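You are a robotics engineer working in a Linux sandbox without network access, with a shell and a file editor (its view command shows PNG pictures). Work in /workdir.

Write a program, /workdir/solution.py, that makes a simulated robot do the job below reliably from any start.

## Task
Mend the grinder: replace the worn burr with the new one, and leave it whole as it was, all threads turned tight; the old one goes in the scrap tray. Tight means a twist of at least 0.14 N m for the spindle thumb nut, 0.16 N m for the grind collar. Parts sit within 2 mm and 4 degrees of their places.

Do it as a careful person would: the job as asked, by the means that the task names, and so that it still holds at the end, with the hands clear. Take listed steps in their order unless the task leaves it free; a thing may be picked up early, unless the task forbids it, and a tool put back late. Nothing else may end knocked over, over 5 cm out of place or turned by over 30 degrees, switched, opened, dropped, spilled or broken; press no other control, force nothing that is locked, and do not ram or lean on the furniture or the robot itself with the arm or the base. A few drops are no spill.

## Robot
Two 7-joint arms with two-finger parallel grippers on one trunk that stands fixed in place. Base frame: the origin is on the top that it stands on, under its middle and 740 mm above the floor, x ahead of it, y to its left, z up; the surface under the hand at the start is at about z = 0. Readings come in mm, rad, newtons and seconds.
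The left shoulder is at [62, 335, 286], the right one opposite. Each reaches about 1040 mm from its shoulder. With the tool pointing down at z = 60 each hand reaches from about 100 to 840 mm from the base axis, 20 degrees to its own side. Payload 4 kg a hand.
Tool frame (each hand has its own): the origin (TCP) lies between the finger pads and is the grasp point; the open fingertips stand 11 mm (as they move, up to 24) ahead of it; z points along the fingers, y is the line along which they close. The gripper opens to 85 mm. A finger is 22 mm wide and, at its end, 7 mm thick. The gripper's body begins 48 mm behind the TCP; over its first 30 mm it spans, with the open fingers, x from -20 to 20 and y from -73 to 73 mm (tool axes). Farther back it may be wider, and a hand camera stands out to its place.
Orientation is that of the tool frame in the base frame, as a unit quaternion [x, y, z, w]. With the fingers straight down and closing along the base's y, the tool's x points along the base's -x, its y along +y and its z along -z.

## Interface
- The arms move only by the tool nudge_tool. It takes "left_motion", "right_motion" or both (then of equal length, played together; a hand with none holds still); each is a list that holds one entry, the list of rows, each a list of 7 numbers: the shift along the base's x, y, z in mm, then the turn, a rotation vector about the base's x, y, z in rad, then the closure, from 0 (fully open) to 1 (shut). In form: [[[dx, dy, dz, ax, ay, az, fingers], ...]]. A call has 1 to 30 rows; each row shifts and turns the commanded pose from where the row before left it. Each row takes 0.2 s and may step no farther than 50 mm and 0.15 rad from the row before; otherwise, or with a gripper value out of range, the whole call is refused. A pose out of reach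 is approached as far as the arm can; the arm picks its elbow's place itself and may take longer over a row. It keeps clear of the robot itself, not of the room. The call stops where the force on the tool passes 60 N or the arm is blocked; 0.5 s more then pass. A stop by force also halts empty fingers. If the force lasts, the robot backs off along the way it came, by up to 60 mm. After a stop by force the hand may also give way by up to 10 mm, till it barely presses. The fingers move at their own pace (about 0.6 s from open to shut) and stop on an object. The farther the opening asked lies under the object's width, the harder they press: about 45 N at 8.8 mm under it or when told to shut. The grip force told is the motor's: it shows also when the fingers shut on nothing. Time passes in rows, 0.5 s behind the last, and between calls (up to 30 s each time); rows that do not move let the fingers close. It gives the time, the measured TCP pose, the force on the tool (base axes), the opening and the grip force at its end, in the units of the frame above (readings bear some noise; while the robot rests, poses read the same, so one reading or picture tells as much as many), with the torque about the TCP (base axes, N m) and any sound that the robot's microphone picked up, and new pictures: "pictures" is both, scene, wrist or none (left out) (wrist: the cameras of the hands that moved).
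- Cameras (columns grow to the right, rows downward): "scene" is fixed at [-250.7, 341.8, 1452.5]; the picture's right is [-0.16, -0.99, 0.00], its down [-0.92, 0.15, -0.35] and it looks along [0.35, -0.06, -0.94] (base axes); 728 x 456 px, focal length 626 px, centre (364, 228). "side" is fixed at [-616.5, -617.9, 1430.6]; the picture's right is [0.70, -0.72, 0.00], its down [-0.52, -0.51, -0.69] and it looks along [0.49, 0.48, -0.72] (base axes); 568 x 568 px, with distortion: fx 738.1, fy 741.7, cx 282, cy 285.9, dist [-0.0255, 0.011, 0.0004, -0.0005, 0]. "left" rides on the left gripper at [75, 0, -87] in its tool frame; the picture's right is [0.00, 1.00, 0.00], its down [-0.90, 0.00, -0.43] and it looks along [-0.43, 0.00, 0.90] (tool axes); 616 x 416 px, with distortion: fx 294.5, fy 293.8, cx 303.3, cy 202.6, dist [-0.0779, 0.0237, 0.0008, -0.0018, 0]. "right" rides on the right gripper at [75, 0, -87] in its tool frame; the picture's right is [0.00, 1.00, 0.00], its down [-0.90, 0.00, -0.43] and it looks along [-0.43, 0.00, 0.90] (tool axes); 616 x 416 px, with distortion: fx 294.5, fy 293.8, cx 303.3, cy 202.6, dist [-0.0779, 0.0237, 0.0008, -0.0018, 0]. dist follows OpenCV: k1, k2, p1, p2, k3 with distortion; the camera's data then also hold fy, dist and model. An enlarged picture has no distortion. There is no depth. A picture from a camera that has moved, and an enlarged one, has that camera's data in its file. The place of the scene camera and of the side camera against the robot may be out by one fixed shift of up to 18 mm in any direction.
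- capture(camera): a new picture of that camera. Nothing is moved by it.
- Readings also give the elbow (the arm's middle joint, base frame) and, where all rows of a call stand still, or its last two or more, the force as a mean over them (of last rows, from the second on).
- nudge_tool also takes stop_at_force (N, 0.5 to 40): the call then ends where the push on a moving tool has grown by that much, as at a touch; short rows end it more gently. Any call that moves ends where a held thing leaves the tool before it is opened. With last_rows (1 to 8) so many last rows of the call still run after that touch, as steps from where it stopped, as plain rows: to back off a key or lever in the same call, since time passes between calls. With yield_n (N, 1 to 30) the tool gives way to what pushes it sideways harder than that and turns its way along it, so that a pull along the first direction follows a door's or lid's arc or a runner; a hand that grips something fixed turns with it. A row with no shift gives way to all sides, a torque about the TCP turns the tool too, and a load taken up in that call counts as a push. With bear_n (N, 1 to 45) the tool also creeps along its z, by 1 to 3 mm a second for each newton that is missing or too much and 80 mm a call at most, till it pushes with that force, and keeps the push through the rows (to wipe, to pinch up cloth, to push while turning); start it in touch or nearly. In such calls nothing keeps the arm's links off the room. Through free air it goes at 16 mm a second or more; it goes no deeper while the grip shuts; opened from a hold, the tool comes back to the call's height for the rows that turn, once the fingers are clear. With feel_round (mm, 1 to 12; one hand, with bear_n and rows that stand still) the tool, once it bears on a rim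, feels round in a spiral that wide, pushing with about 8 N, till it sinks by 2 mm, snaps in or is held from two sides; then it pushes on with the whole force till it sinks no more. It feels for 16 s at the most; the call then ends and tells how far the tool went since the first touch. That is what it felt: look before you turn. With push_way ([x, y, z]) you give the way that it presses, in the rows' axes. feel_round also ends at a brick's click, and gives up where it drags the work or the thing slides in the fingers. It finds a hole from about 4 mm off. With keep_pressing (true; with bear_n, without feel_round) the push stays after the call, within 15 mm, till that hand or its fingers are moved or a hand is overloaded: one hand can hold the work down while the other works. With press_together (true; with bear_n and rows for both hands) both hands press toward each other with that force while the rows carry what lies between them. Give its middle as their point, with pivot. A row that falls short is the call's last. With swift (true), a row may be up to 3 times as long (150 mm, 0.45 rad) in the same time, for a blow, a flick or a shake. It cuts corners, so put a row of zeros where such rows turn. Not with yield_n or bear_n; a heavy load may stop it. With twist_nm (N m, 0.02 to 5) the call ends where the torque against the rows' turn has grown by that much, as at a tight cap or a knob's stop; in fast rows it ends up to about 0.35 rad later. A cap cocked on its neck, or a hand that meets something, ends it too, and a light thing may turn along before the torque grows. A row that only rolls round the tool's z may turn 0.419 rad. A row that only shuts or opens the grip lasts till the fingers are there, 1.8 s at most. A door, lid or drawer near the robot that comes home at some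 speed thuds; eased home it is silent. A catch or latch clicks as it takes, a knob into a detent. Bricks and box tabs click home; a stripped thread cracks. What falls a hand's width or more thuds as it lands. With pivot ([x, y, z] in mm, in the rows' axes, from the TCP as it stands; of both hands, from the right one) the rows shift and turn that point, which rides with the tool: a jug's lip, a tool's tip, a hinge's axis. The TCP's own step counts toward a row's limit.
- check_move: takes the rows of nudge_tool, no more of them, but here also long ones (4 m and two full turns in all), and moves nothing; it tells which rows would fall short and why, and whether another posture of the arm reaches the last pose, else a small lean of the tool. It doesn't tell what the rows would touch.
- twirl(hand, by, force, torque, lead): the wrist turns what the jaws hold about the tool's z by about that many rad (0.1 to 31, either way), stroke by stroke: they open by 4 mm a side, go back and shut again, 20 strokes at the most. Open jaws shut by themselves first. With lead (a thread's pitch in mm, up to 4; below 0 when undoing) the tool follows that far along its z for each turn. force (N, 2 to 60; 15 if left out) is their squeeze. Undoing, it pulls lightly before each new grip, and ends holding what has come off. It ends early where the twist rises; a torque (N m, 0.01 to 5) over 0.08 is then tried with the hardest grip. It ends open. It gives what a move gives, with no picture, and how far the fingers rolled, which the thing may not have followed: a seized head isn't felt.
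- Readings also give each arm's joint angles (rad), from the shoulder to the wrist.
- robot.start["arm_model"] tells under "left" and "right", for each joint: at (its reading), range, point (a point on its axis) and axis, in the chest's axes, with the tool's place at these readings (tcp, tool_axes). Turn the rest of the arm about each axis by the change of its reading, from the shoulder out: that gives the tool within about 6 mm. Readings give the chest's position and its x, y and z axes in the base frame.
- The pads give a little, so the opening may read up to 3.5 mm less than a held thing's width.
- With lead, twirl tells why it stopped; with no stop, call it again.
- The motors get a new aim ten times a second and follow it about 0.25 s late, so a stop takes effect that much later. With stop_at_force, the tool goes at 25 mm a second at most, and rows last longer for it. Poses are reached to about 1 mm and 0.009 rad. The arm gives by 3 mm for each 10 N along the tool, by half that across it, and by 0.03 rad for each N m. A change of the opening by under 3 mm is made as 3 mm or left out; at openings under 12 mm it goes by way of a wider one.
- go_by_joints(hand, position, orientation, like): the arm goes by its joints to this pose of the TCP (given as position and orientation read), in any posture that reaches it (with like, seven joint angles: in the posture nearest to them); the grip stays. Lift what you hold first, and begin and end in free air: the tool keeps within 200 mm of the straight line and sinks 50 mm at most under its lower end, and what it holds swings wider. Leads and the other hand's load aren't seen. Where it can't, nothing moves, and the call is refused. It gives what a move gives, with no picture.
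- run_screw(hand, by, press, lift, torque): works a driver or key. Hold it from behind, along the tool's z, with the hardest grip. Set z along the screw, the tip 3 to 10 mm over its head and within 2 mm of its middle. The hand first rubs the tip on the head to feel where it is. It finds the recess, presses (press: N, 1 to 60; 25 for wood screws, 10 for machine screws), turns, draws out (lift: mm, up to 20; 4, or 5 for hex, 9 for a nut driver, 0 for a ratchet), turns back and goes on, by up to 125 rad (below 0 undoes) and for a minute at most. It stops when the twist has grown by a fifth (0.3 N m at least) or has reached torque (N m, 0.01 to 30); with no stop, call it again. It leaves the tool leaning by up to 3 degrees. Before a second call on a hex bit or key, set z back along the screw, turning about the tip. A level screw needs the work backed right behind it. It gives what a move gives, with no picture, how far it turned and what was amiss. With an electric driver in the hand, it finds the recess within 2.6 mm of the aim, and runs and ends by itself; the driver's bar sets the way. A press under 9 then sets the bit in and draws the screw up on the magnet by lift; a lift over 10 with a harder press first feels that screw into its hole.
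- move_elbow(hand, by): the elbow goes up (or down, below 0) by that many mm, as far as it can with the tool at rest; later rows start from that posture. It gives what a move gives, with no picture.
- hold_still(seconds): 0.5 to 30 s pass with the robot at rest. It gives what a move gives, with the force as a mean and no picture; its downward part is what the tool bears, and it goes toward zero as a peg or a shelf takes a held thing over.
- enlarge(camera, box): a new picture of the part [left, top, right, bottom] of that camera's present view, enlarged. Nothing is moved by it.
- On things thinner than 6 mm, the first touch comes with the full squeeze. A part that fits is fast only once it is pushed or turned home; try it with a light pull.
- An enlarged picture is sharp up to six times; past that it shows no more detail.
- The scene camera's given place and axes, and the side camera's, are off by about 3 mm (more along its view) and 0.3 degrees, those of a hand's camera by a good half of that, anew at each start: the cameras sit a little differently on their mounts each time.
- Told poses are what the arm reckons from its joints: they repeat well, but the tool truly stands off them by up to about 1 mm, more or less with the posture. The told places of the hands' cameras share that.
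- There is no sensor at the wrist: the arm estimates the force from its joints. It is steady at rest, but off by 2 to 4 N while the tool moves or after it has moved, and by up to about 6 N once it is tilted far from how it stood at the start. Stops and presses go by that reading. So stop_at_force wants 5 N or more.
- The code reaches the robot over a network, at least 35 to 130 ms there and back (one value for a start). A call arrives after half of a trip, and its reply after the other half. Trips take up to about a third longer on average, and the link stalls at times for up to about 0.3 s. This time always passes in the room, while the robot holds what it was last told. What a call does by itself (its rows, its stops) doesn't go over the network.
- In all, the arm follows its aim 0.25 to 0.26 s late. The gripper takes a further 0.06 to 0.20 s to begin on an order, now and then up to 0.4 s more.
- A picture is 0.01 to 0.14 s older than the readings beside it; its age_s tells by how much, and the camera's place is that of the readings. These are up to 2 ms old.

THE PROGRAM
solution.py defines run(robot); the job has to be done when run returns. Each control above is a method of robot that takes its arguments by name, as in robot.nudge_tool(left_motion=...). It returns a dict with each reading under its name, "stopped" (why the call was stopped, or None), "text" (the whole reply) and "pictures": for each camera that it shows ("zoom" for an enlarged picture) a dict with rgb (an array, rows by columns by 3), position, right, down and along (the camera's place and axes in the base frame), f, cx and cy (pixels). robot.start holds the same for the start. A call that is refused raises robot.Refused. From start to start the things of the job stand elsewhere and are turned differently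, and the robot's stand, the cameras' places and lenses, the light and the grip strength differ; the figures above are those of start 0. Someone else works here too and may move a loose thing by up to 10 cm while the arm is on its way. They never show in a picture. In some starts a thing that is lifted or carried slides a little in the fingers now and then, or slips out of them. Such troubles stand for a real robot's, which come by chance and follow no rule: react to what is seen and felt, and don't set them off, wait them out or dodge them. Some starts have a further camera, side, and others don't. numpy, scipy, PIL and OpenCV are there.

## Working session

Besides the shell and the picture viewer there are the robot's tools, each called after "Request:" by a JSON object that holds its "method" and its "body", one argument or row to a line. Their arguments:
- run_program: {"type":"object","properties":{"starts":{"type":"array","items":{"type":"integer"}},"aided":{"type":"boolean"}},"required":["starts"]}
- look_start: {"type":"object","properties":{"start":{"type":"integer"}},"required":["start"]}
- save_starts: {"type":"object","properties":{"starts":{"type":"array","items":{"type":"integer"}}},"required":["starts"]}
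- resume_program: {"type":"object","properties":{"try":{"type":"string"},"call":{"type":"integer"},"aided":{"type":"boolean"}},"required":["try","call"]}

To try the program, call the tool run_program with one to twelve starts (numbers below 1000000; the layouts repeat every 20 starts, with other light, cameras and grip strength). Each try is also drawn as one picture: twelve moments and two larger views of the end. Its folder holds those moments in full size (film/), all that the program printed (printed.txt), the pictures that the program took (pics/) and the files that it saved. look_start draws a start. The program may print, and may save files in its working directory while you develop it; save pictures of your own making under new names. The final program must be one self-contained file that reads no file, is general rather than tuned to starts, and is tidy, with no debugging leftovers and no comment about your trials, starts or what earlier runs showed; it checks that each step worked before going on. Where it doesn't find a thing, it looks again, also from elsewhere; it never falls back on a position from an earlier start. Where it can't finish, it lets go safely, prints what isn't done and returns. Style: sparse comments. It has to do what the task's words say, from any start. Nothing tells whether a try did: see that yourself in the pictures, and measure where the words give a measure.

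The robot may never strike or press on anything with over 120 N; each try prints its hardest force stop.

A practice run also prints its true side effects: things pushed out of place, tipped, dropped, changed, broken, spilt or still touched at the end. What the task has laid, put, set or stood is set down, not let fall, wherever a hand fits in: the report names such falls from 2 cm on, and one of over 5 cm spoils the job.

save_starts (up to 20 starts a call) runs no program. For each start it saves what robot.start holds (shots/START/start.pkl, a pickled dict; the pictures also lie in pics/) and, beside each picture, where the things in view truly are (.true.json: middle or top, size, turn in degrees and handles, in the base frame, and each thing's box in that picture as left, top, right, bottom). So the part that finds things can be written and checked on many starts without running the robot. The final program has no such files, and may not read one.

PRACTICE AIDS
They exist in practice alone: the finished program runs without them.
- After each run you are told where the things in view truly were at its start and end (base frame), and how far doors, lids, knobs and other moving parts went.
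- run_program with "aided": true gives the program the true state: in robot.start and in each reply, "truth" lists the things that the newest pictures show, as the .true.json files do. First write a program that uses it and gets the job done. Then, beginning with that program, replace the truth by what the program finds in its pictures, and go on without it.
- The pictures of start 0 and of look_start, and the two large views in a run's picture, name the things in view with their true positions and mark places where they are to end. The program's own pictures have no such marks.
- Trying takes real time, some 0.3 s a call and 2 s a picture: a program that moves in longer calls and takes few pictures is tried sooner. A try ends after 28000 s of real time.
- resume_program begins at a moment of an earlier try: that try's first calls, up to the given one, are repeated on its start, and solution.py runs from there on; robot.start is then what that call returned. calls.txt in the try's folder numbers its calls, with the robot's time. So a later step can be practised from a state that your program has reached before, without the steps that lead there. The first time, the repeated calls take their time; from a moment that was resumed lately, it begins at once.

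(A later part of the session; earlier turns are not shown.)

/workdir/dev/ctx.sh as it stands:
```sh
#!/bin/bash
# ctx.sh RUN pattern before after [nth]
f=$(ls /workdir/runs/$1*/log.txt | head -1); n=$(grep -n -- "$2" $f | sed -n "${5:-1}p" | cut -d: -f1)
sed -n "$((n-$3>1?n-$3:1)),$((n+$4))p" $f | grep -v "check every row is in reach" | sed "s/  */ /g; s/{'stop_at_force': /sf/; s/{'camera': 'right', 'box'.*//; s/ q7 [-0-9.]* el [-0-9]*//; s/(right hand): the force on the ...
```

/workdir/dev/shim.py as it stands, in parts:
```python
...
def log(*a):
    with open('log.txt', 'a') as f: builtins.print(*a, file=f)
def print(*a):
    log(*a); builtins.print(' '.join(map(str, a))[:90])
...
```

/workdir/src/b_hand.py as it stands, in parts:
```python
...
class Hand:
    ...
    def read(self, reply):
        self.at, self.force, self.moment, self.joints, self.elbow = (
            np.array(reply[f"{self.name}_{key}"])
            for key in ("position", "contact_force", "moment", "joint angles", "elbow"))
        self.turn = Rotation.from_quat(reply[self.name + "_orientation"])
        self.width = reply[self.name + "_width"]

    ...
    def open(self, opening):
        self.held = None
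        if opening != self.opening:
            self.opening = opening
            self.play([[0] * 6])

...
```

```bash
cd /workdir && echo == 53; dev/ctx.sh 021_start53 "does not sit right" 52 92
```

```text
== 53
 > grasp (hopper 0.00)
 #506 t760.7 r n3 d[34.7 28.9 0. ] a-0.00 o80 -> [410.9, -46.3, 127.6] w 80.8 g 0.0 F [0.8, 0.1, -0.5] Mz -0.05 
 #507 t761.7 r n2 d[ -0.1 0.1 -41.9] a0.00 o80 -> [410.4, -46.3, 85.5] w 80.8 g 0.1 F [0.2, -1.1, -0.2] Mz 0.0 
 #508 t763.9 r n8 d[ 0. 0. -36.9] a0.00 o80 sf9} -> [410.3, -45.5, 49.1] w 80.8 g 0.0 F [0.3, 0.0, -1.3] Mz 0.03 
 #509 t765.1 r n1 d[0. 0. 0.] a0.00 o44 -> [410.5, -45.5, 49.3] w 57.6 g 39.0 F [0.6, -0.2, -0.8] Mz 0.03 
 > put_on (hopper collar)
 #510 t765.1 enlarge 
 < find_face (hopper [410.5 -45.5 56.3] 8) = ([414.23 -43.2 56.15] [0. 0. 1.] 0.75)
 < in_hand (hopper) = [ 5.07 -0.99 -7. ]
 #512 t767.7 r n7 d[ 0. 0. 175.] a0.00 o44 -> [411.1, -46.0, 224.8] w 57.6 g 39.2 F [-0.5, 0.3, -1.2] Mz -0.03 
 TRUTH hopper [411.0, -46.0, 204.0] 0 -125.0
 #513 t769.9 r n8 d[-112.5 150.6 4.9] a0.39 o44 -> [297.7, 104.8, 229.4] w 57.6 g 38.7 F [1.3, -0.2, -0.7] Mz -0.16 
 TRUTH hopper [298.0, 105.0, 208.0] 0 -103.0
 #514 t769.9 enlarge 
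 < find_face (collar [319.17 144.52 157. ] 12) = ([318.55 144.38 154.57] [0. 0. 1.] 0.93)
 < measure (collar [319.17 144.52 121. ]) = ([318.79 144.76 121. ] 118.57)
 #515 t769.9 enlarge 
 < find_face (hopper [297.7 104.8 236.4] 8) = ([300.44 108.25 236.66] [0. 0. 1.] 0.78)
 < in_hand (hopper) = [ 5.11 -1.07 -7. ]
 #516 t771.6 r n3 d[21. 40. 0.] a0.00 o44 -> [319.8, 144.6, 229.0] w 57.6 g 38.4 F [0.0, -0.4, -0.7] Mz -0.01 
 TRUTH hopper [320.0, 145.0, 208.0] 0 -103.0
 #517 t772.6 r n2 d[ -0.1 0. -15.1] a0.00 o44 -> [319.4, 144.7, 214.4] w 57.6 g 38.4 F [0.5, -0.8, -0.9] Mz -0.03 
 TRUTH hopper [320.0, 145.0, 193.0] 0 -103.0
 #518 t774.8 r n7 d[ 0. 0. -18.1] a0.00 o44 sf6} -> [319.5, 146.3, 200.8] w 57.3 g 38.7 F [1.5, 2.8, -0.7] Mz -0.08 ["stopped in row 7 touch
 TRUTH hopper [320.0, 147.0, 186.0] 14 -109.0
 TRUTH collar [318.0, 145.0, 139.0] 0 177.0
 TRUTH body [296.0, 150.0, 79.0] 0 -101.0
 #519 t776.1 r n1 d[0. 0. 0.] a0.00 o80 -> [319.2, 144.3, 200.7] w 80.3 g 0.1 F [-0.6, 0.1, -2.0] Mz -0.06 
 TRUTH hopper [318.0, 146.0, 183.0] 8 -108.0
 #520 t777.3 r n3 d[-0. 0. 46.2] a0.00 o80 -> [319.4, 144.7, 246.8] w 80.3 g 0.1 F [0.3, -0.5, -1.6] Mz -0.03 
 #522 t778.8 r n3 d[-21.4 -39.7 32. ] a0.00 o80 -> [297.3, 104.4, 278.4] w 80.3 g 0.0 F [0.9, -0.4, -1.3] Mz -0.06 
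 #523 t778.8 enlarge 
 TRUTH ring [318.0, 145.0, 137.0] 0 -102.0
 TRUTH nut [318.0, 145.0, 156.0] 0 -103.0
 < find_face (hopper [318.79 144.76 207. ] 12) = ([319.12 147.06 207.27] [0. 0. 1.] 1.00)
 < measure (hopper [318.79 144.76 151. ]) = ([319.1 147.02 151. ] 151.27)
 < sits_right (hopper) = False
 #524 t778.8 enlarge 
 < find_face (hopper [318.79 144.76 207. ] 12) = ([319.17 147.02 207.26] [0. 0. 1.] 1.00)
 < measure (hopper [318.79 144.76 151. ]) = ([319.15 146.98 151. ] 151.26)
 > grasp (hopper 0)
 #525 t780.5 r n3 d[21.6 42. 0. ] a0.00 o80 -> [319.5, 147.0, 278.9] w 80.3 g 0.1 F [0.7, -0.5, -1.9] Mz -0.12 
 #526 t781.5 r n2 d[ -0.1 -0. -41.9] a0.00 o80 -> [319.2, 147.6, 237.0] w 80.3 g 0.1 F [-0.3, -0.5, -1.2] Mz -0.06 
 #527 t783.8 r n8 d[ 0. 0. -37.] a0.00 o80 sf9} -> [319.4, 146.6, 199.8] w 80.3 g 0.0 F [1.0, 0.4, -1.0] Mz 0.11 
 #528 t785.0 r n1 d[0. 0. 0.] a0.00 o44 -> [319.4, 146.7, 200.3] w 57.3 g 38.5 F [0.2, 0.8, -0.8] Mz 0.1 
 TRUTH hopper [319.0, 146.0, 183.0] 8 -108.0
 #529 t786.2 r n3 d[0. 0. 8.3] a0.00 o44 sf40} -> [319.4, 146.8, 208.4] w 57.3 g 38.8 F [-0.1, -1.5, -1.9] Mz -0.13 
 TRUTH hopper [319.0, 145.0, 191.0] 8 -108.0
 #530 t787.0 r n1 d[ 0. 0. 10.] a0.00 o44 -> [318.9, 147.3, 218.4] w 57.3 g 38.2 F [-0.6, -0.3, -0.8] Mz -0.04 
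 TRUTH hopper [318.0, 146.0, 201.0] 8 -108.0
Setback: the hopper does not sit right
 #531 t788.4 r n4 d[ 0. -0. 60.1] a0.00 o44 -> [319.1, 146.6, 278.7] w 57.3 g 38.5 F [1.2, 0.0, -3.3] Mz -0.26 
 TRUTH hopper [318.0, 145.0, 262.0] 8 -108.0
 > park (hopper)
 TRUTH hopper [318.0, 145.0, 261.0] 8 -108.0
 < choose_roll (hopper [416. -44. 0.] [..]) = 0.00
 #534 t791.5 r n9 d[ 76.2 -208. -54.4] a-0.39 o44 -> [395.4, -61.4, 224.4] w 57.3 g 38.8 F [0.9, -1.0, -1.8] Mz -0.11 
 TRUTH hopper [394.0, -62.0, 207.0] 8 -130.0
 #535 t792.8 r n3 d[ -0. 0.1 -57. ] a-0.00 o44 -> [395.4, -61.1, 166.2] w 57.3 g 39.0 F [0.3, -1.4, -1.7] Mz -0.03 
 TRUTH hopper [394.0, -62.0, 149.0] 8 -130.0
 #536 t792.8 capture {'camera': 'right'}
 > set_down (hopper [416. -44. 0.] 0.00)
 #538 t794.3 r n3 d[ 20.7 17. -47.9] a-0.00 o44 -> [415.8, -44.1, 119.0] w 57.3 g 39.3 F [1.2, -0.6, -1.0] Mz 0.01 
 TRUTH hopper [415.0, -45.0, 102.0] 8 -130.0
 #539 t795.5 r n3 d[ 0. 0. -54.] a-0.00 o44 -> [416.5, -43.9, 64.6] w 57.3 g 38.8 F [-0.4, 0.4, -1.1] Mz -0.03 
 TRUTH hopper [415.0, -45.0, 47.0] 8 -130.0
 #540 t798.0 r n10 d[ 0. 0. -27.9] a0.00 o44 sf6} -> [416.3, -44.2, 47.3] w 57.3 g 38.7 F [0.4, -0.2, 0.1] Mz 0.04 ["stopped in row 9 touch
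 TRUTH hopper [415.0, -45.0, 30.0] 8 -130.0
 #541 t799.0 r n1 d[0. 0. 0.] a0.00 o80 -> [416.3, -44.2, 47.2] w 80.0 g 0.0 F [0.8, 0.2, -0.8] Mz 0.04 
 TRUTH hopper [414.0, -48.0, 28.0] 0 -129.0
 #542 t800.2 r n3 d[ 0. 0. 48.7] a0.00 o80 -> [415.5, -43.8, 96.3] w 80.0 g 0.0 F [-0.5, -1.4, -1.8] Mz -0.12 
 > pick_up (hopper)
 < choose_roll (hopper [416.3 -44.2 0. ]) = 0.00
 #545 t802.1 r n3 d[-34.5 -28.8 32. ] a-0.00 o80 -> [381.8, -73.2, 128.0] w 80.0 g 0.2 F [0.9, -0.2, -2.4] Mz 0.0 
 #546 t802.1 enlarge 
 < find_face (hopper [416.3 -44.2 56. ] 24) = ([412.57 -49.25 51.54] [0. 0. 1.] 1.00)
 < measure (hopper [416.3 -44.2 0. ] (0.00)) = ([413.32 -48.64 0. ] -4.46)
 #547 t802.1 capture {'camera': 'right'}
 < choose_roll (hopper [413.32 -48.64 0. ]) = 0.00
 #549 t803.8 r n1 d[-3.1 -4.3 0. ] a-0.00 o80 -> [378.3, -77.2, 127.9] w 80.0 g 0.1 F [-1.0, -0.5, -1.0] Mz -0.01 
 #550 t803.8 enlarge 
 < find_face (hopper [413.32 -48.64 56. ] 24) = ([412.86 -49.32 51.69] [0. 0. 1.] 1.00)
 < measure (hopper [413.32 -48.64 0. ] (0.00)) = ([413.5 -48.84 0. ] -4.31)
 > grasp (hopper 0.00)
 #551 t805.2 r n3 d[35.1 28.3 0. ] a-0.00 o80 -> [413.5, -48.4, 127.7] w 80.0 g 0.1 F [-0.7, -0.3, -0.4] Mz -0.06 
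 #552 t806.3 r n2 d[ 0. -0.1 -41.9] a0.00 o80 -> [413.4, -49.0, 85.6] w 80.0 g 0.0 F [-0.9, -0.4, -1.1] Mz 0.08 
 #553 t808.5 r n8 d[ 0. 0. -36.9] a0.00 o80 sf9} -> [413.4, -49.0, 48.7] w 80.0 g 0.0 F [0.1, -0.8, -2.1] Mz -0.04 
 #554 t809.7 r n1 d[0. 0. 0.] a0.00 o44 -> [413.6, -49.1, 48.8] w 56.8 g 38.9 F [-0.2, -0.8, -1.6] Mz -0.05 
 TRUTH hopper [414.0, -49.0, 28.0] 0 -130.0
 > put_on (hopper collar)
 #555 t809.7 enlarge 
 < find_face (hopper [413.6 -49.1 55.8] 8) = ([417.08 -46.55 56. ] [0. 0. 1.] 0.76)
 < in_hand (hopper) = [ 4.86 -1.25 -7. ]
 #557 t812.0 r n7 d[ 0. 0. 175.] a0.00 o44 -> [413.0, -48.8, 199.7] w 44.0 g 0.0 F [-0.4, -0.6, -1.1] Mz -0.14 ['heard: thud', 'stopped in row 6 (right hand): the held thing left the tool; t
 TRUTH hopper [318.0, -19.0, 29.0] 91 -107.0
Setback: the hopper slipped out of the fingers
 #558 t813.0 r n1 d[0. 0. 0.] a0.00 o58 -> [413.2, -48.7, 199.6] w 57.9 g 0.0 F [-0.5, -0.7, -1.4] Mz -0.13 
 TRUTH hopper [316.0, -18.0, 29.0] 90 -107.0
 #559 t814.2 r n3 d[ 0. -0. 59.9] a0.00 o58 -> [412.5, -49.3, 260.4] w 57.9 g 0.1 F [-0.6, -0.4, -0.8] Mz -0.14 
 > locate (hopper)
 #560 t815.2 r n1 d[0. 0. 0.] a0.00 o85 -> [412.7, -48.9, 259.6] w 85.1 g 0.2 F [-1.0, -0.1, -0.7] Mz -0.11 
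 > hover ([413. -48.8])
 #562 t816.5 r n2 d[-6.6 -5.3 22.5] a0.00 o85 -> [406.6, -54.6, 282.1] w 85.1 g 0.1 F [-1.0, -0.4, -0.5] Mz -0.03 
 #563 t816.5 capture {'camera': 'right'}
 < hover ([413. -48.8]) = view
 #565 t818.9 r n6 d[-119. 3.3 -154.2] a0.22 o85 -> [286.9, -50.9, 128.0] w 85.1 g 0.1 F [0.9, -0.8, -1.1] Mz -0.05 
 #566 t818.9 enlarge 
 < find_face (hopper [315.35 -15.6 56. ] 22) = ([314.03 -16.41 55.94] [0. 0. 1.] 0.74)
 < measure (hopper [315.35 -15.6 0. ]) = ([314.04 -16.4 0. ] -0.06)
 > pick_up (hopper)
 #567 t820.1 r n1 d[0. 0. 0.] a0.00 o80 -> [287.4, -51.0, 128.4] w 80.0 g 0.0 F [1.0, -0.9, -0.8] Mz -0.05 
 < choose_roll (hopper [314.04 -16.4 0. ]) = 0.00
 #569 t821.5 r n1 d[-1.2 -0.8 0. ] a0.00 o80 -> [285.9, -51.6, 128.5] w 80.0 g 0.0 F [1.9, -0.1, -0.5] Mz -0.07 
 #570 t821.5 enlarge 
 < find_face (hopper [314.04 -16.4 56. ] 24) = ([313.08 -19.59 56.19] [0. 0. 1.] 0.71)
 < measure (hopper [314.04 -16.4 0. ] (0.00)) = ([313.05 -19.62 0. ] 0.19)
 #571 t821.5 capture {'camera': 'right'}
 < choose_roll (hopper [313.05 -19.62 0. ]) = 0.00
 #573 t823.1 r n1 d[-1.1 -3.2 -0.1] a-0.00 o80 -> [285.0, -55.4, 128.2] w 80.0 g 0.0 F [-0.1, -0.7, -0.4] Mz -0.1 
 #574 t823.1 enlarge 
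 < find_face (hopper [313.05 -19.62 56. ] 24) = ([313.93 -17.4 55.91] [0. 0. 1.] 0.72)
 < measure (hopper [313.05 -19.62 0. ] (0.00)) = ([313.94 -17.39 0. ] -0.09)
 #575 t823.1 capture {'camera': 'right'}
 < choose_roll (hopper [313.94 -17.39 0. ]) = 0.00
 #577 t824.8 r n1 d[ 1. 2.3 -0. ] a0.00 o80 -> [286.0, -52.3, 128.4] w 80.0 g 0.0 F [-0.3, -0.9, -0.6] Mz -0.1 
 #578 t824.8 enlarge 
 < find_face (hopper [313.94 -17.39 56. ] 24) = ([313.16 -19.37 53.93] [0. 0. 1.] 0.71)
 < measure (hopper [313.94 -17.39 0. ] (0.00)) = ([313.42 -19.05 0. ] -2.07)
 > grasp (hopper 0.00)
 #579 t826.2 r n3 d[27.4 33.6 0. ] a-0.00 o80 -> [313.8, -18.8, 127.4] w 80.0 g 0.0 F [-0.5, -0.6, -0.8] Mz 0.0 
 #580 t827.2 r n2 d[ -0.1 -0. -42. ] a-0.00 o80 -> [313.1, -18.5, 85.5] w 80.0 g 0.1 F [0.7, -0.4, -0.6] Mz -0.02 
```

```bash
cd /workdir && for s in 40 41 42 43 45 46 47 49 52 53; do echo -n "$s: "; grep "camera \[" runs/021_start$s/log.txt | cut -c1-62 | tr -d '\n'; echo; grep -B1 "< in_hand" runs/021_start$s/log.txt | grep -v "^--" | paste - - | sed 's/.*1\.\] \([0-9.]*\)).*in_hand (\([a-z ]*\)) = \[ *\([-0-9.]*\) *\([-0-9.]*\).*/\2 \3 \4 s\1/' | paste - - | awk -F'\t' '{sub(/^[a-z ]*/,"",$2); printf "%s > %s | ", $1,$2}'; echo; done
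```

```text
40:   camera [ 3.16 -0.74  0.  ] axis [211.44 174.05] front yaw -7
new burr 5.23 -0.52 s0.85 > 5.24 -0.57 s0.89 | nut 4.79 -0.56 s1.00 > 4.74 -0.59 s1.00 | ring 6.04 -0.73 s0.97 > 4.02 -0.68 s0.83 | ring 4.65 -0.75 s0.90 > 4.7 -0.84 s0.94 | collar 4.21 -0.64 s0.75 > 5.39 -0.68 s0.94 | collar 4.49 -0.73 s0.76 > 4.56 -0.71 s0.74 | hopper 7.38 -1.09 s0.76 > 7.46 -0.41 s0.72 | lid 4.36 -0.74 s0.69 > 4.43 -1.47 s0.53 | 
41:   camera [ 0.15 -0.64  0.  ] axis [233.47 204.12] front yaw -8
new burr 1.32 -0.85 s0.87 > 1.29 -0.83 s0.92 | nut 1.14 -0.79 s1.00 > 1.16 -0.77 s1.00 | ring 1.84 -0.78 s0.92 > 1.92 -0.87 s1.00 | collar 1.83 -0.88 s1.00 > 1.86 -0.8 s1.00 | hopper 1.86 -0.73 s1.00 > 1.92 -0.7 s1.00 | lid 0.62 -0.82 s0.82 > 0.56 -0.75 s0.79 | 
42:   camera [0.79 0.59 0.  ] axis [327.69 124.03] front yaw -84.0
new burr 1.85 0.83 s0.85 > 1.83 0.83 s0.87 | nut 0.17 0.91 s1.00 > 0.22 0.95 s1.00 | ring 2.34 0.84 s0.93 > 2.31 0.87 s0.93 | collar 1.11 0.72 s1.00 > 1.1 0.79 s0.99 | hopper 1.68 0.73 s0.97 > 1.69 0.74 s1.00 | hopper 1.01 0.7 s0.97 > 0.98 0.74 s0.96 | lid 0.69 0.86 s0.65 > 0.36 0.87 s0.76 | 
43:   camera [-0.66  0.43  0.  ] axis [266.9  246.78] front yaw -8
new burr -0.84 0.28 s0.88 > -0.85 0.26 s0.93 | nut -1.28 0.32 s0.99 > -1.33 0.36 s0.99 | ring -2.97 0.37 s0.85 > -2.96 0.53 s0.94 | collar -3.15 0.25 s0.89 > -2.35 0.33 s0.96 | hopper -2.24 0.31 s1.00 > -2.22 0.36 s1.00 | lid -0.73 0.34 s0.76 > -0.75 0.34 s0.75 | 
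45:   camera [-1.62  0.69  0.  ] axis [341.03 191.23] front yaw -8
new burr -0.83 0.34 s0.88 > -0.84 0.35 s0.93 | nut -1.35 0.41 s1.00 > -1.38 0.41 s1.00 | ring -1.77 0.4 s0.86 > -1.72 0.4 s0.97 | collar -1.35 0.46 s1.00 > -1.43 0.4 s0.99 | hopper -1.04 0.3 s1.00 > -1.04 0.32 s1.00 | lid -1.88 0.48 s0.72 > -2.17 0.52 s0.72 | 
46:   camera [1.38 1.48 0.  ] axis [371.76 185.06] front yaw -91.0
new burr 0. 1.34 s0.87 > -0.05 1.32 s0.92 | nut 1.08 1.44 s1.00 > 0.99 1.43 s1.00 | ring 1.54 1.41 s0.99 > 1.55 1.39 s0.99 | collar 1.44 1.57 s1.00 > 1.4 1.53 s0.99 | hopper 1.96 1.49 s0.99 > 1.98 1.5 s1.00 | lid 0.47 1.43 s0.75 > 0.43 1.46 s0.74 | 
47:   camera [-0.54  1.56  0.  ] axis [274.23  60.61] front yaw -9
new burr 0.58 0.68 s0.88 > 0.56 0.68 s0.98 | nut 0.99 0.83 s1.00 > 0.98 0.83 s1.00 | ring 2.31 0.64 s0.85 > 1. 0.92 s0.93 | ring 2.3 0.61 s0.89 > 0.99 0.8 s0.97 | ring 2.44 0.68 s0.90 > 1.15 0.84 s0.96 | ring 2.56 0.77 s0.88 > 1.25 0.79 s0.99 | ring 0.98 0.82 s0.99 > 1. 0.87 s1.00 | collar 1.13 0.86 s1.00 > -0.17 0.91 s0.81 | collar 0.45 0.84 s0.75 > 1.77 0.77 s1.00 | collar 0.93 0.89 s0.75 > 0.95 0.81 s0.79 | hopper 2.8 1.14 s0.79 > 0.56 2.41 s0.75 | hopper 2.43 0.03 s0.79 > 2.42 -0.07 s0.76 | lid 0.78 0.8 s0.69 > 0.82 0.83 s0.65 | 
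49:   camera [ 2.47 -1.06  0.  ] axis [347.52 180.52] front yaw -8
new burr 1.99 -0.6 s0.90 > 1.97 -0.62 s0.94 | nut 2.9 -0.68 s0.94 > 2.89 -0.7 s0.96 | ring 4.01 -0.62 s1.00 > 4.01 -0.66 s1.00 | collar 3.37 -0.65 s1.00 > 3.36 -0.63 s0.99 | hopper 2.59 -0.54 s0.97 > 2.59 -0.58 s0.97 | lid 2.77 -0.64 s0.79 > 2.62 -0.6 s0.74 | 
52:   camera [ 1.23 -0.02  0.  ] axis [143.89  83.95] front yaw 14
new burr 1.22 0.57 s0.87 > 1.26 0.6 s0.93 | nut 1.29 0.61 s1.00 > 1.27 0.61 s1.00 | ring 1.5 0.52 s0.82 > 1.66 0.61 s0.99 | collar 1.44 0.48 s0.97 > 1.4 0.52 s1.00 | hopper 2.62 0.48 s1.00 > 2.64 0.48 s1.00 | lid 1.65 0.55 s0.75 > 1.46 0.5 s0.76 | 
53:   camera [ 0.93 -1.34  0.  ] axis [318.99 145.72] front yaw -1
new burr 3.25 -1.35 s0.86 > 3.26 -1.35 s0.92 | nut 3.45 -1.47 s1.00 > 3.41 -1.46 s1.00 | ring 2.33 -1.47 s0.97 > 2.25 -1.63 s0.93 | collar 2.95 -1.26 s0.81 > 6.39 -1.36 s0.71 | collar 2.34 -1.4 s0.82 > 2.37 -1.4 s0.81 | hopper 5.07 -0.99 s0.75 > 5.11 -1.07 s0.78 | hopper 4.86 -1.25 s0.76 > 3.16 -1.78 s0.67 | hopper -2.47 -1.52 s0.54 >  | 
```

```bash
cd /workdir && dev/ctx.sh 021_start47 "STEP 12" 0 50 | grep -v "enlarge\|find_face" | cut -c1-130; dev/ctx.sh 021_start42 "does not go on" 14 3 | cut -c1-330
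```

```text
STEP 12 fit the lid call 691 t 939.5 cpu 35.9
 > pick_up (lid)
 #692 t940.9 r n1 d[0. 0. 0.] a0.00 o44 -> [252.8, 21.3, 278.5] w 44.5 g 0.2 F [-1.5, 0.6, -1.7] Mz 0.14 
 < choose_roll (lid [476.1 60.5 0. ]) = 0.00
 #695 t944.0 r n6 d[191.4 8.2 -37.7] a-0.32 o44 -> [443.3, 29.8, 241.7] w 44.5 g 0.1 F [-0.3, 1.8, -1.5] Mz 0.15 
 #696 t946.4 r n5 d[ 0. -0.1 -155.8] a0.00 o44 -> [444.2, 29.9, 85.8] w 44.5 g 0.1 F [-0.9, 1.0, -1.4] Mz 0.13 
 < measure (lid [476.1 60.5 0. ] (0.00)) = ([475.82 62.07 0. ] 1.29)
 > grasp (lid 0.00)
 #698 t947.8 r n3 d[32.2 32.6 0. ] a0.00 o44 -> [476.3, 62.6, 85.9] w 44.5 g 0.0 F [-1.7, 0.8, -1.8] Mz 0.07 
 #699 t948.7 r n2 d[ -0.1 -0.1 -27.6] a0.00 o44 -> [476.4, 62.2, 57.9] w 44.5 g 0.0 F [-0.4, 0.7, -1.5] Mz 0.13 
 #700 t950.1 r n4 d[ 0. 0. -19.] a0.00 o44 sf9} -> [476.1, 62.6, 39.4] w 44.5 g 0.0 F [-0.8, 1.0, -1.0] Mz 0.1 
 #701 t951.3 r n1 d[0. 0. 0.] a0.00 o8 -> [476.1, 62.7, 39.7] w 22.1 g 43.8 F [-0.8, 0.9, -0.2] Mz 0.09 
 TRUTH lid [476.0, 61.0, 14.0] 0 -108.0
 > put_on (lid hopper)
 < in_hand (lid) = [ 0.78 0.8 25.5 ]
 #704 t954.9 r n9 d[ -0. -0. 219.] a0.00 o8 -> [476.1, 61.9, 257.8] w 22.1 g 44.1 F [-0.4, 0.2, -1.9] Mz 0.14 
 TRUTH lid [476.0, 61.0, 232.0] 0 -108.0
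 #705 t957.2 r n9 d[-223.9 -40.9 21. ] a0.32 o8 -> [252.4, 20.6, 279.1] w 22.1 g 43.2 F [-1.5, 1.3, -1.5] Mz 0.1 
 TRUTH lid [252.0, 20.0, 254.0] 0 -90.0
 TRUTH lid [253.0, 20.0, 254.0] 0 -90.0
 < measure (hopper [273.22 60.93 151. ]) = ([272.55 60.84 151. ] 147.64)
 TRUTH lid [252.0, 20.0, 254.0] 0 -90.0
 < in_hand (lid) = [ 0.82 0.83 25.5 ]
 #708 t959.0 r n3 d[20.7 40.2 0. ] a0.00 o8 -> [273.1, 61.2, 279.2] w 22.1 g 43.6 F [-1.4, 0.5, -1.2] Mz 0.04 
 TRUTH lid [273.0, 60.0, 254.0] 0 -90.0
 #709 t960.1 r n2 d[ -0. 0. -25.] a-0.00 o8 -> [272.9, 61.1, 253.8] w 22.1 g 43.9 F [-0.7, 1.1, -1.3] Mz 0.16 
 TRUTH lid [273.0, 60.0, 228.0] 0 -90.0
 #710 t962.1 r n6 d[ 0. 0. -18.] a0.00 o8 sf6} -> [273.2, 61.3, 240.6] w 22.1 g 43.8 F [-0.7, 0.3, -1.0] Mz 0.19 ["stopped in row 
 TRUTH hopper [275.0, 61.0, 179.0] 0 -89.0
 TRUTH lid [273.0, 61.0, 215.0] 0 -90.0
 #711 t963.0 r n1 d[0. 0. 0.] a0.00 o44 -> [273.2, 61.3, 240.5] w 44.0 g 0.1 F [-0.8, 0.4, -2.1] Mz 0.19 
 #712 t964.0 r n2 d[ 0. 0. 28.4] a-0.00 o44 -> [272.8, 61.2, 268.9] w 44.0 g 0.0 F [0.0, -0.2, -1.5] Mz 0.12 
 #714 t965.5 r n3 d[-21.4 -40.2 17.5] a-0.00 o44 -> [251.2, 21.0, 286.9] w 44.0 g 0.1 F [-0.4, 0.5, -2.0] Mz 0.16 
 < measure (lid [272.55 60.84 201. ]) = ([272.67 60.67 201. ] 201.91)
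 < sits_right (lid) = True
 #716 t966.5 r n1 d[-0. -0. 13.4] a0.00 o44 -> [251.0, 20.7, 300.1] w 44.0 g 0.1 F [0.1, 1.1, -0.4] Mz 0.04 
The grinder is mended.
 #486 t746.7 enlarge 
 TRUTH hopper [305.0, 87.0, 207.0] 0 -85.0
 < find_face (hopper [305.8 86.2 236.8] 8) = ([305.68 86.85 235.31] [0. 0. 1.] 1.00)
 < in_hand (hopper) = [ 1.69 0.74 -7. ]
 #487 t748.3 r n3 d[22.2 38.3 0. ] a-0.00 o44 -> [327.7, 124.6, 228.6] w 57.3 g 37.4 F [0.6, -1.1, -0.8] Mz 0.01 
 TRUTH hopper [328.0, 125.0, 207.0] 0 -85.0
 #488 t749.2 r n2 d[ 0. -0. -15.] a-0.00 o44 -> [327.7, 124.7, 213.9] w 57.3 g 37.9 F [1.8, -0.7, -0.2] Mz 0.05 
 TRUTH hopper [328.0, 125.0, 192.0] 0 -85.0
 #489 t751.0 r n6 d[ 0. 0. -18.] a0.00 o44 sf6} -> [328.0, 123.7, 196.4] w 57.3 g 37.5 F [1.5, -2.9, 0.6] Mz 0.11 
 TRUTH new burr [329.0, 125.0, 137.0] 0 174.0
 TRUTH ring [328.0, 124.0, 137.0] 0 -81.0
 TRUTH hopper [327.0, 123.0, 186.0] 15 -84.0
 TRUTH nut [329.0, 125.0, 155.0] 0 -118.0
 TRUTH collar [329.0, 125.0, 139.0] 0 165.0
Setback: the hopper does not go on
 #490 t752.4 r n4 d[-0. 0. 60.4] a0.00 o44 -> [327.7, 123.9, 257.0] w 57.3 g 38.3 F [1.0, -0.1, -3.9] Mz -0.06 
 TRUTH hopper [327.0, 123.0, 247.0] 15 -84.0
 > park (hopper)
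```

```bash
cd /workdir && cat > dev/collect.py <<'E'
# gathers zoom pictures with their find_face arguments from logs -> dev/faces.pkl
import re,glob,pickle,sys,numpy as np
sys.path.insert(0,'dev'); from util import load
out=[]
for d in sorted(glob.glob('runs/%s*'%sys.argv[1])):
    L=open(d+'/log.txt').read().split('\n'); n=None
    for i,l in enumerate(L):
        m=re.match(r'\s+#(\d+) .* enlarge',l)
        if m: n=int(m.group(1))
        m=re.match(r'  < find_face \(([a-z ]+) \[(.*?)\] (\d+)\)',l)
        if m:
            kind='hand' if 'in_hand' in L[i+1] else 'look'
            out.append(dict(run=d.split('/')[-1],n=n,part=m.group(1),face=np.array(m.group(2).split(),float),reach=int(m.group(3)),kind=kind,file=f'{d}/pics/{n:03d}_zoom'))
        m=re.match(r'  camera \[(.*?)\]',l)
        if m: out.append(dict(run=d.split('/')[-1],kind='cam',err=np.array(m.group(1).split(),float)))
pickle.dump(out,open('dev/faces.pkl','wb')); print(len(out))
E
python3 dev/collect.py 021; python3 - <<'E'
import re,glob,numpy as np
np.set_printoptions(suppress=True,precision=1,linewidth=250)
for d in sorted(glob.glob('/workdir/runs/021*')):
    t=open(d+'/log.txt').read(); t=t[t.index('camera ['):]
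    M=[(m.group(1),np.array(m.group(2).split(),float),float(m.group(3))) for m in re.finditer(r'< measure \(([a-z ]+) \[.*= \(\[(.*?)\] (\S+)\)',t)]
    M=[m for m in M if m[1][2]>100]
    c=np.median([m[1][:2] for m in M if m[0] in('nut','collar','neck')],0); u=c-[62,-335]; u/=np.linalg.norm(u); R=np.array([u,[-u[1],u[0]]])
    print(d[-2:],' '.join('%s%+.1f%+.1f/%+.0f'%(m[0][:2],*(R@(m[1][:2]-c)),m[2]-m[1][2]) for m in M))
E
```

```text
574
40 li+1.0-0.1/+1 ho-0.4+0.1/-3 co+0.2-0.1/-2 ri+0.6-0.1/-2 nu+0.1-0.1/-1 wo-0.2-0.0/-4 ne-0.2+0.2/+0 ne-0.0+0.0/-3 ne-0.1+0.2/-3 nu-0.0-0.0/-2 nu-0.3-0.1/-2 nu-0.0+0.0/-2 ri+0.8-0.2/-1 ri+0.6-0.0/-1 ri+0.8+0.0/-1 co+0.1+0.1/-2 co+0.0-0.1/-2 ho-0.6-0.5/-4 ho-0.9-0.6/-3 li-1.6-1.5/+0
41 li-0.2+0.2/-1 ho+0.2+0.1/-2 co+0.1+0.2/+0 ri+0.7-0.2/+0 nu-0.2-0.3/+1 wo+0.4+0.2/-2 ne+0.4+0.5/+2 ne+0.1+0.1/-2 ne+0.4+0.4/-2 nu-0.4-0.3/+2 nu+0.0+0.0/+1 ri-0.2+0.4/-0 ri-0.1+0.3/+1 co-0.1-0.0/-0 co+0.3-0.1/+0 ho+0.9-0.1/-1 ho+0.7-0.0/-2 li+0.9+0.5/-2
42 li-0.6+0.1/+0 ho-0.5+0.2/-0 co-0.2+0.0/+1 ri+0.3+0.1/+2 nu-0.3+0.0/+2 wo-0.3+0.0/-0 ne+0.2+0.1/+2 ne-0.2+0.3/-0 ne-0.2+0.3/+0 nu-0.1-0.1/+2 nu-0.2-0.2/+2 ri+0.6+0.2/+2 ri+0.6+0.3/+2 co+0.1+0.1/+2 co+0.1+0.2/+1 co+0.6-0.3/+2 ho+1.3-0.0/+0 ho+1.1-0.1/+0 li+1.7-0.1/-0
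43 li-0.2+0.0/+1 ho-0.5-0.4/+1 co-0.1+0.1/+2 ri+0.2+0.2/+3 nu-0.1-0.0/+4 wo-0.0+0.1/+1 ne+0.2+0.4/+4 ne-0.4-0.3/+1 ne-0.4+0.4/+2 nu-0.2-0.3/+3 nu+0.0-0.1/+4 ri+0.5-0.7/+2 ri+0.3-0.2/+2 co+0.2-0.1/+3 co+0.3+0.1/+3 ho-0.4-0.9/+1 ho-0.3-0.8/+1 li+0.2-1.4/+1
45 li-0.3+0.1/-1 ho-0.4+0.6/-1 co-0.2+0.4/+0 ri+0.6+0.1/+2 nu-0.4+0.1/+1 wo-0.2+0.1/-1 ne+0.1+0.4/+1 ne-0.8+1.0/-0 ne-0.3+0.4/-1 nu+0.1-0.2/+1 nu-0.0-0.1/+2 ri+0.6-0.2/+3 ri+0.6-0.0/+2 co+0.2+0.0/+1 co-0.2-0.1/+1 ho+0.1-0.0/-2 ho-0.2+0.2/-1 li+0.2-0.2/-1
46 li-0.2+0.2/-0 ho-0.3-0.1/-0 co-0.2-0.1/+2 ri+0.5+0.4/+2 nu-0.3+0.0/+2 wo-0.2+0.0/-1 ne+0.4-0.1/+1 ne-0.0-0.5/-1 ne-0.2-0.7/-1 nu+0.0+0.0/+1 nu+0.1-0.1/+2 ri+0.5+0.0/+2 ri+0.4-0.2/+2 co+0.0-0.0/+1 co-0.0+0.2/+2 ho-0.3+0.1/-0 ho-0.1+0.5/-0 li-0.3+0.5/-0
47 li-0.1-0.8/+1 ho-0.1-0.5/-3 co-0.5-0.1/-2 ri+0.2+0.0/-1 nu-0.2-0.1/-1 wo-0.2-0.2/-3 ne+0.2-0.0/-2 ne-0.0+0.3/-4 ne+0.7-0.1/-4 nu+0.1-0.1/-2 nu+0.1-0.2/-2 nu-0.0-0.1/-2 nu+0.5-0.1/-2 nu+0.1+0.0/-2 nu-0.3+0.1/-2 ri+0.1+0.7/-2 ri+0.0+0.8/-2 ri+0.4+0.7/-2 ri-0.3+0.5/-1 co-0.3+0.2/-2 co+0.0+0.4/-2 co-0.1+0.2/-1 ho-0.2+0.9/-3 ho-0.5+0.8/-3 li-0.6+0.6/+1
48 li-0.2+0.1/+0 ho-0.1-0.1/+0 co+0.0+0.0/+2 ri+0.5+0.3/+2 nu-0.0-0.0/+2 wo-0.1-0.1/-1
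49 li-0.1+0.1/-1 ho-0.3+0.1/-0 co-0.1+0.1/+1 ri+0.6+0.4/+1 nu+0.1+0.1/+2 wo+0.1+0.0/-1 ne+0.2+0.2/+1 ne-0.3+0.1/-1 ne-0.2-0.2/-1 nu-0.0-0.0/+1 nu+0.1+0.0/+2 ri+0.7-0.4/+1 ri+0.7-0.6/+1 co-0.1-0.1/+1 co+0.1-0.1/+1 ho+0.2+0.7/-1 ho+0.3+0.3/-1 li+1.0+0.9/-1
51 li-0.1-0.2/-1 ho-0.3+0.0/-1 co-0.0+0.0/-0 ri+0.7-0.1/+0 nu+0.0-0.0/+1 wo-0.2-0.0/-2
52 li-0.2-0.1/-1 ho-0.1+0.1/-1 co+0.0+0.0/+0 ri+0.3-0.4/+1 ri+0.5+0.2/+1 ri+0.5+0.2/+1 nu-0.0-0.0/+2 wo-0.2-0.0/-2 ne+0.2-0.4/+0 ne-0.2-0.9/-1 ne-0.1-0.8/-1 nu-0.2+0.0/+1 nu-0.2-0.2/+1 ri-0.2-0.9/+0 ri-0.1-0.7/+1 co-0.0+0.0/-0 co+0.2-0.1/-0 ho+0.4+0.3/-1 ho+0.4-0.1/-1 li+0.5-0.4/-2
53 li+1.0-0.2/+1 ho+3.0+1.4/-2 co+0.3+0.1/-3 ri+0.8-0.1/-2 nu-0.0+0.0/-2 wo-0.2+0.2/-5 ne-0.1+0.1/-1 ne-0.4-0.2/-4 ne-0.2-0.0/-4 nu+0.2-0.0/-3 nu+0.0+0.0/-2 ri+0.0-0.3/-3 ri+0.1-0.1/-2 ri+0.1-0.6/-2 co-0.3-0.2/-3 co+0.1-0.2/-2 ho+2.2+0.6/+0 ho+2.2+0.5/+0 co-0.2-0.1/-3
```

```bash
cd /workdir && ls && wc -l src/*.py dev/*.py
```

```text
dev
old
pics
runs
shots
solution.py
src
start0
v
  262 src/a_vision.py
  176 src/b_hand.py
   86 src/c_table.py
  449 src/d_job.py
   17 dev/build.py
    3 dev/cfg.py
   16 dev/collect.py
   13 dev/layouts.py
   79 dev/lib.py
   14 dev/mont.py
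   99 dev/shim.py
   18 dev/t_coarse.py
   35 dev/t_fine.py
   36 dev/t_map.py
   14 dev/t_outline.py
   14 dev/util.py
  119 dev/vis0.py
 1450 total
```

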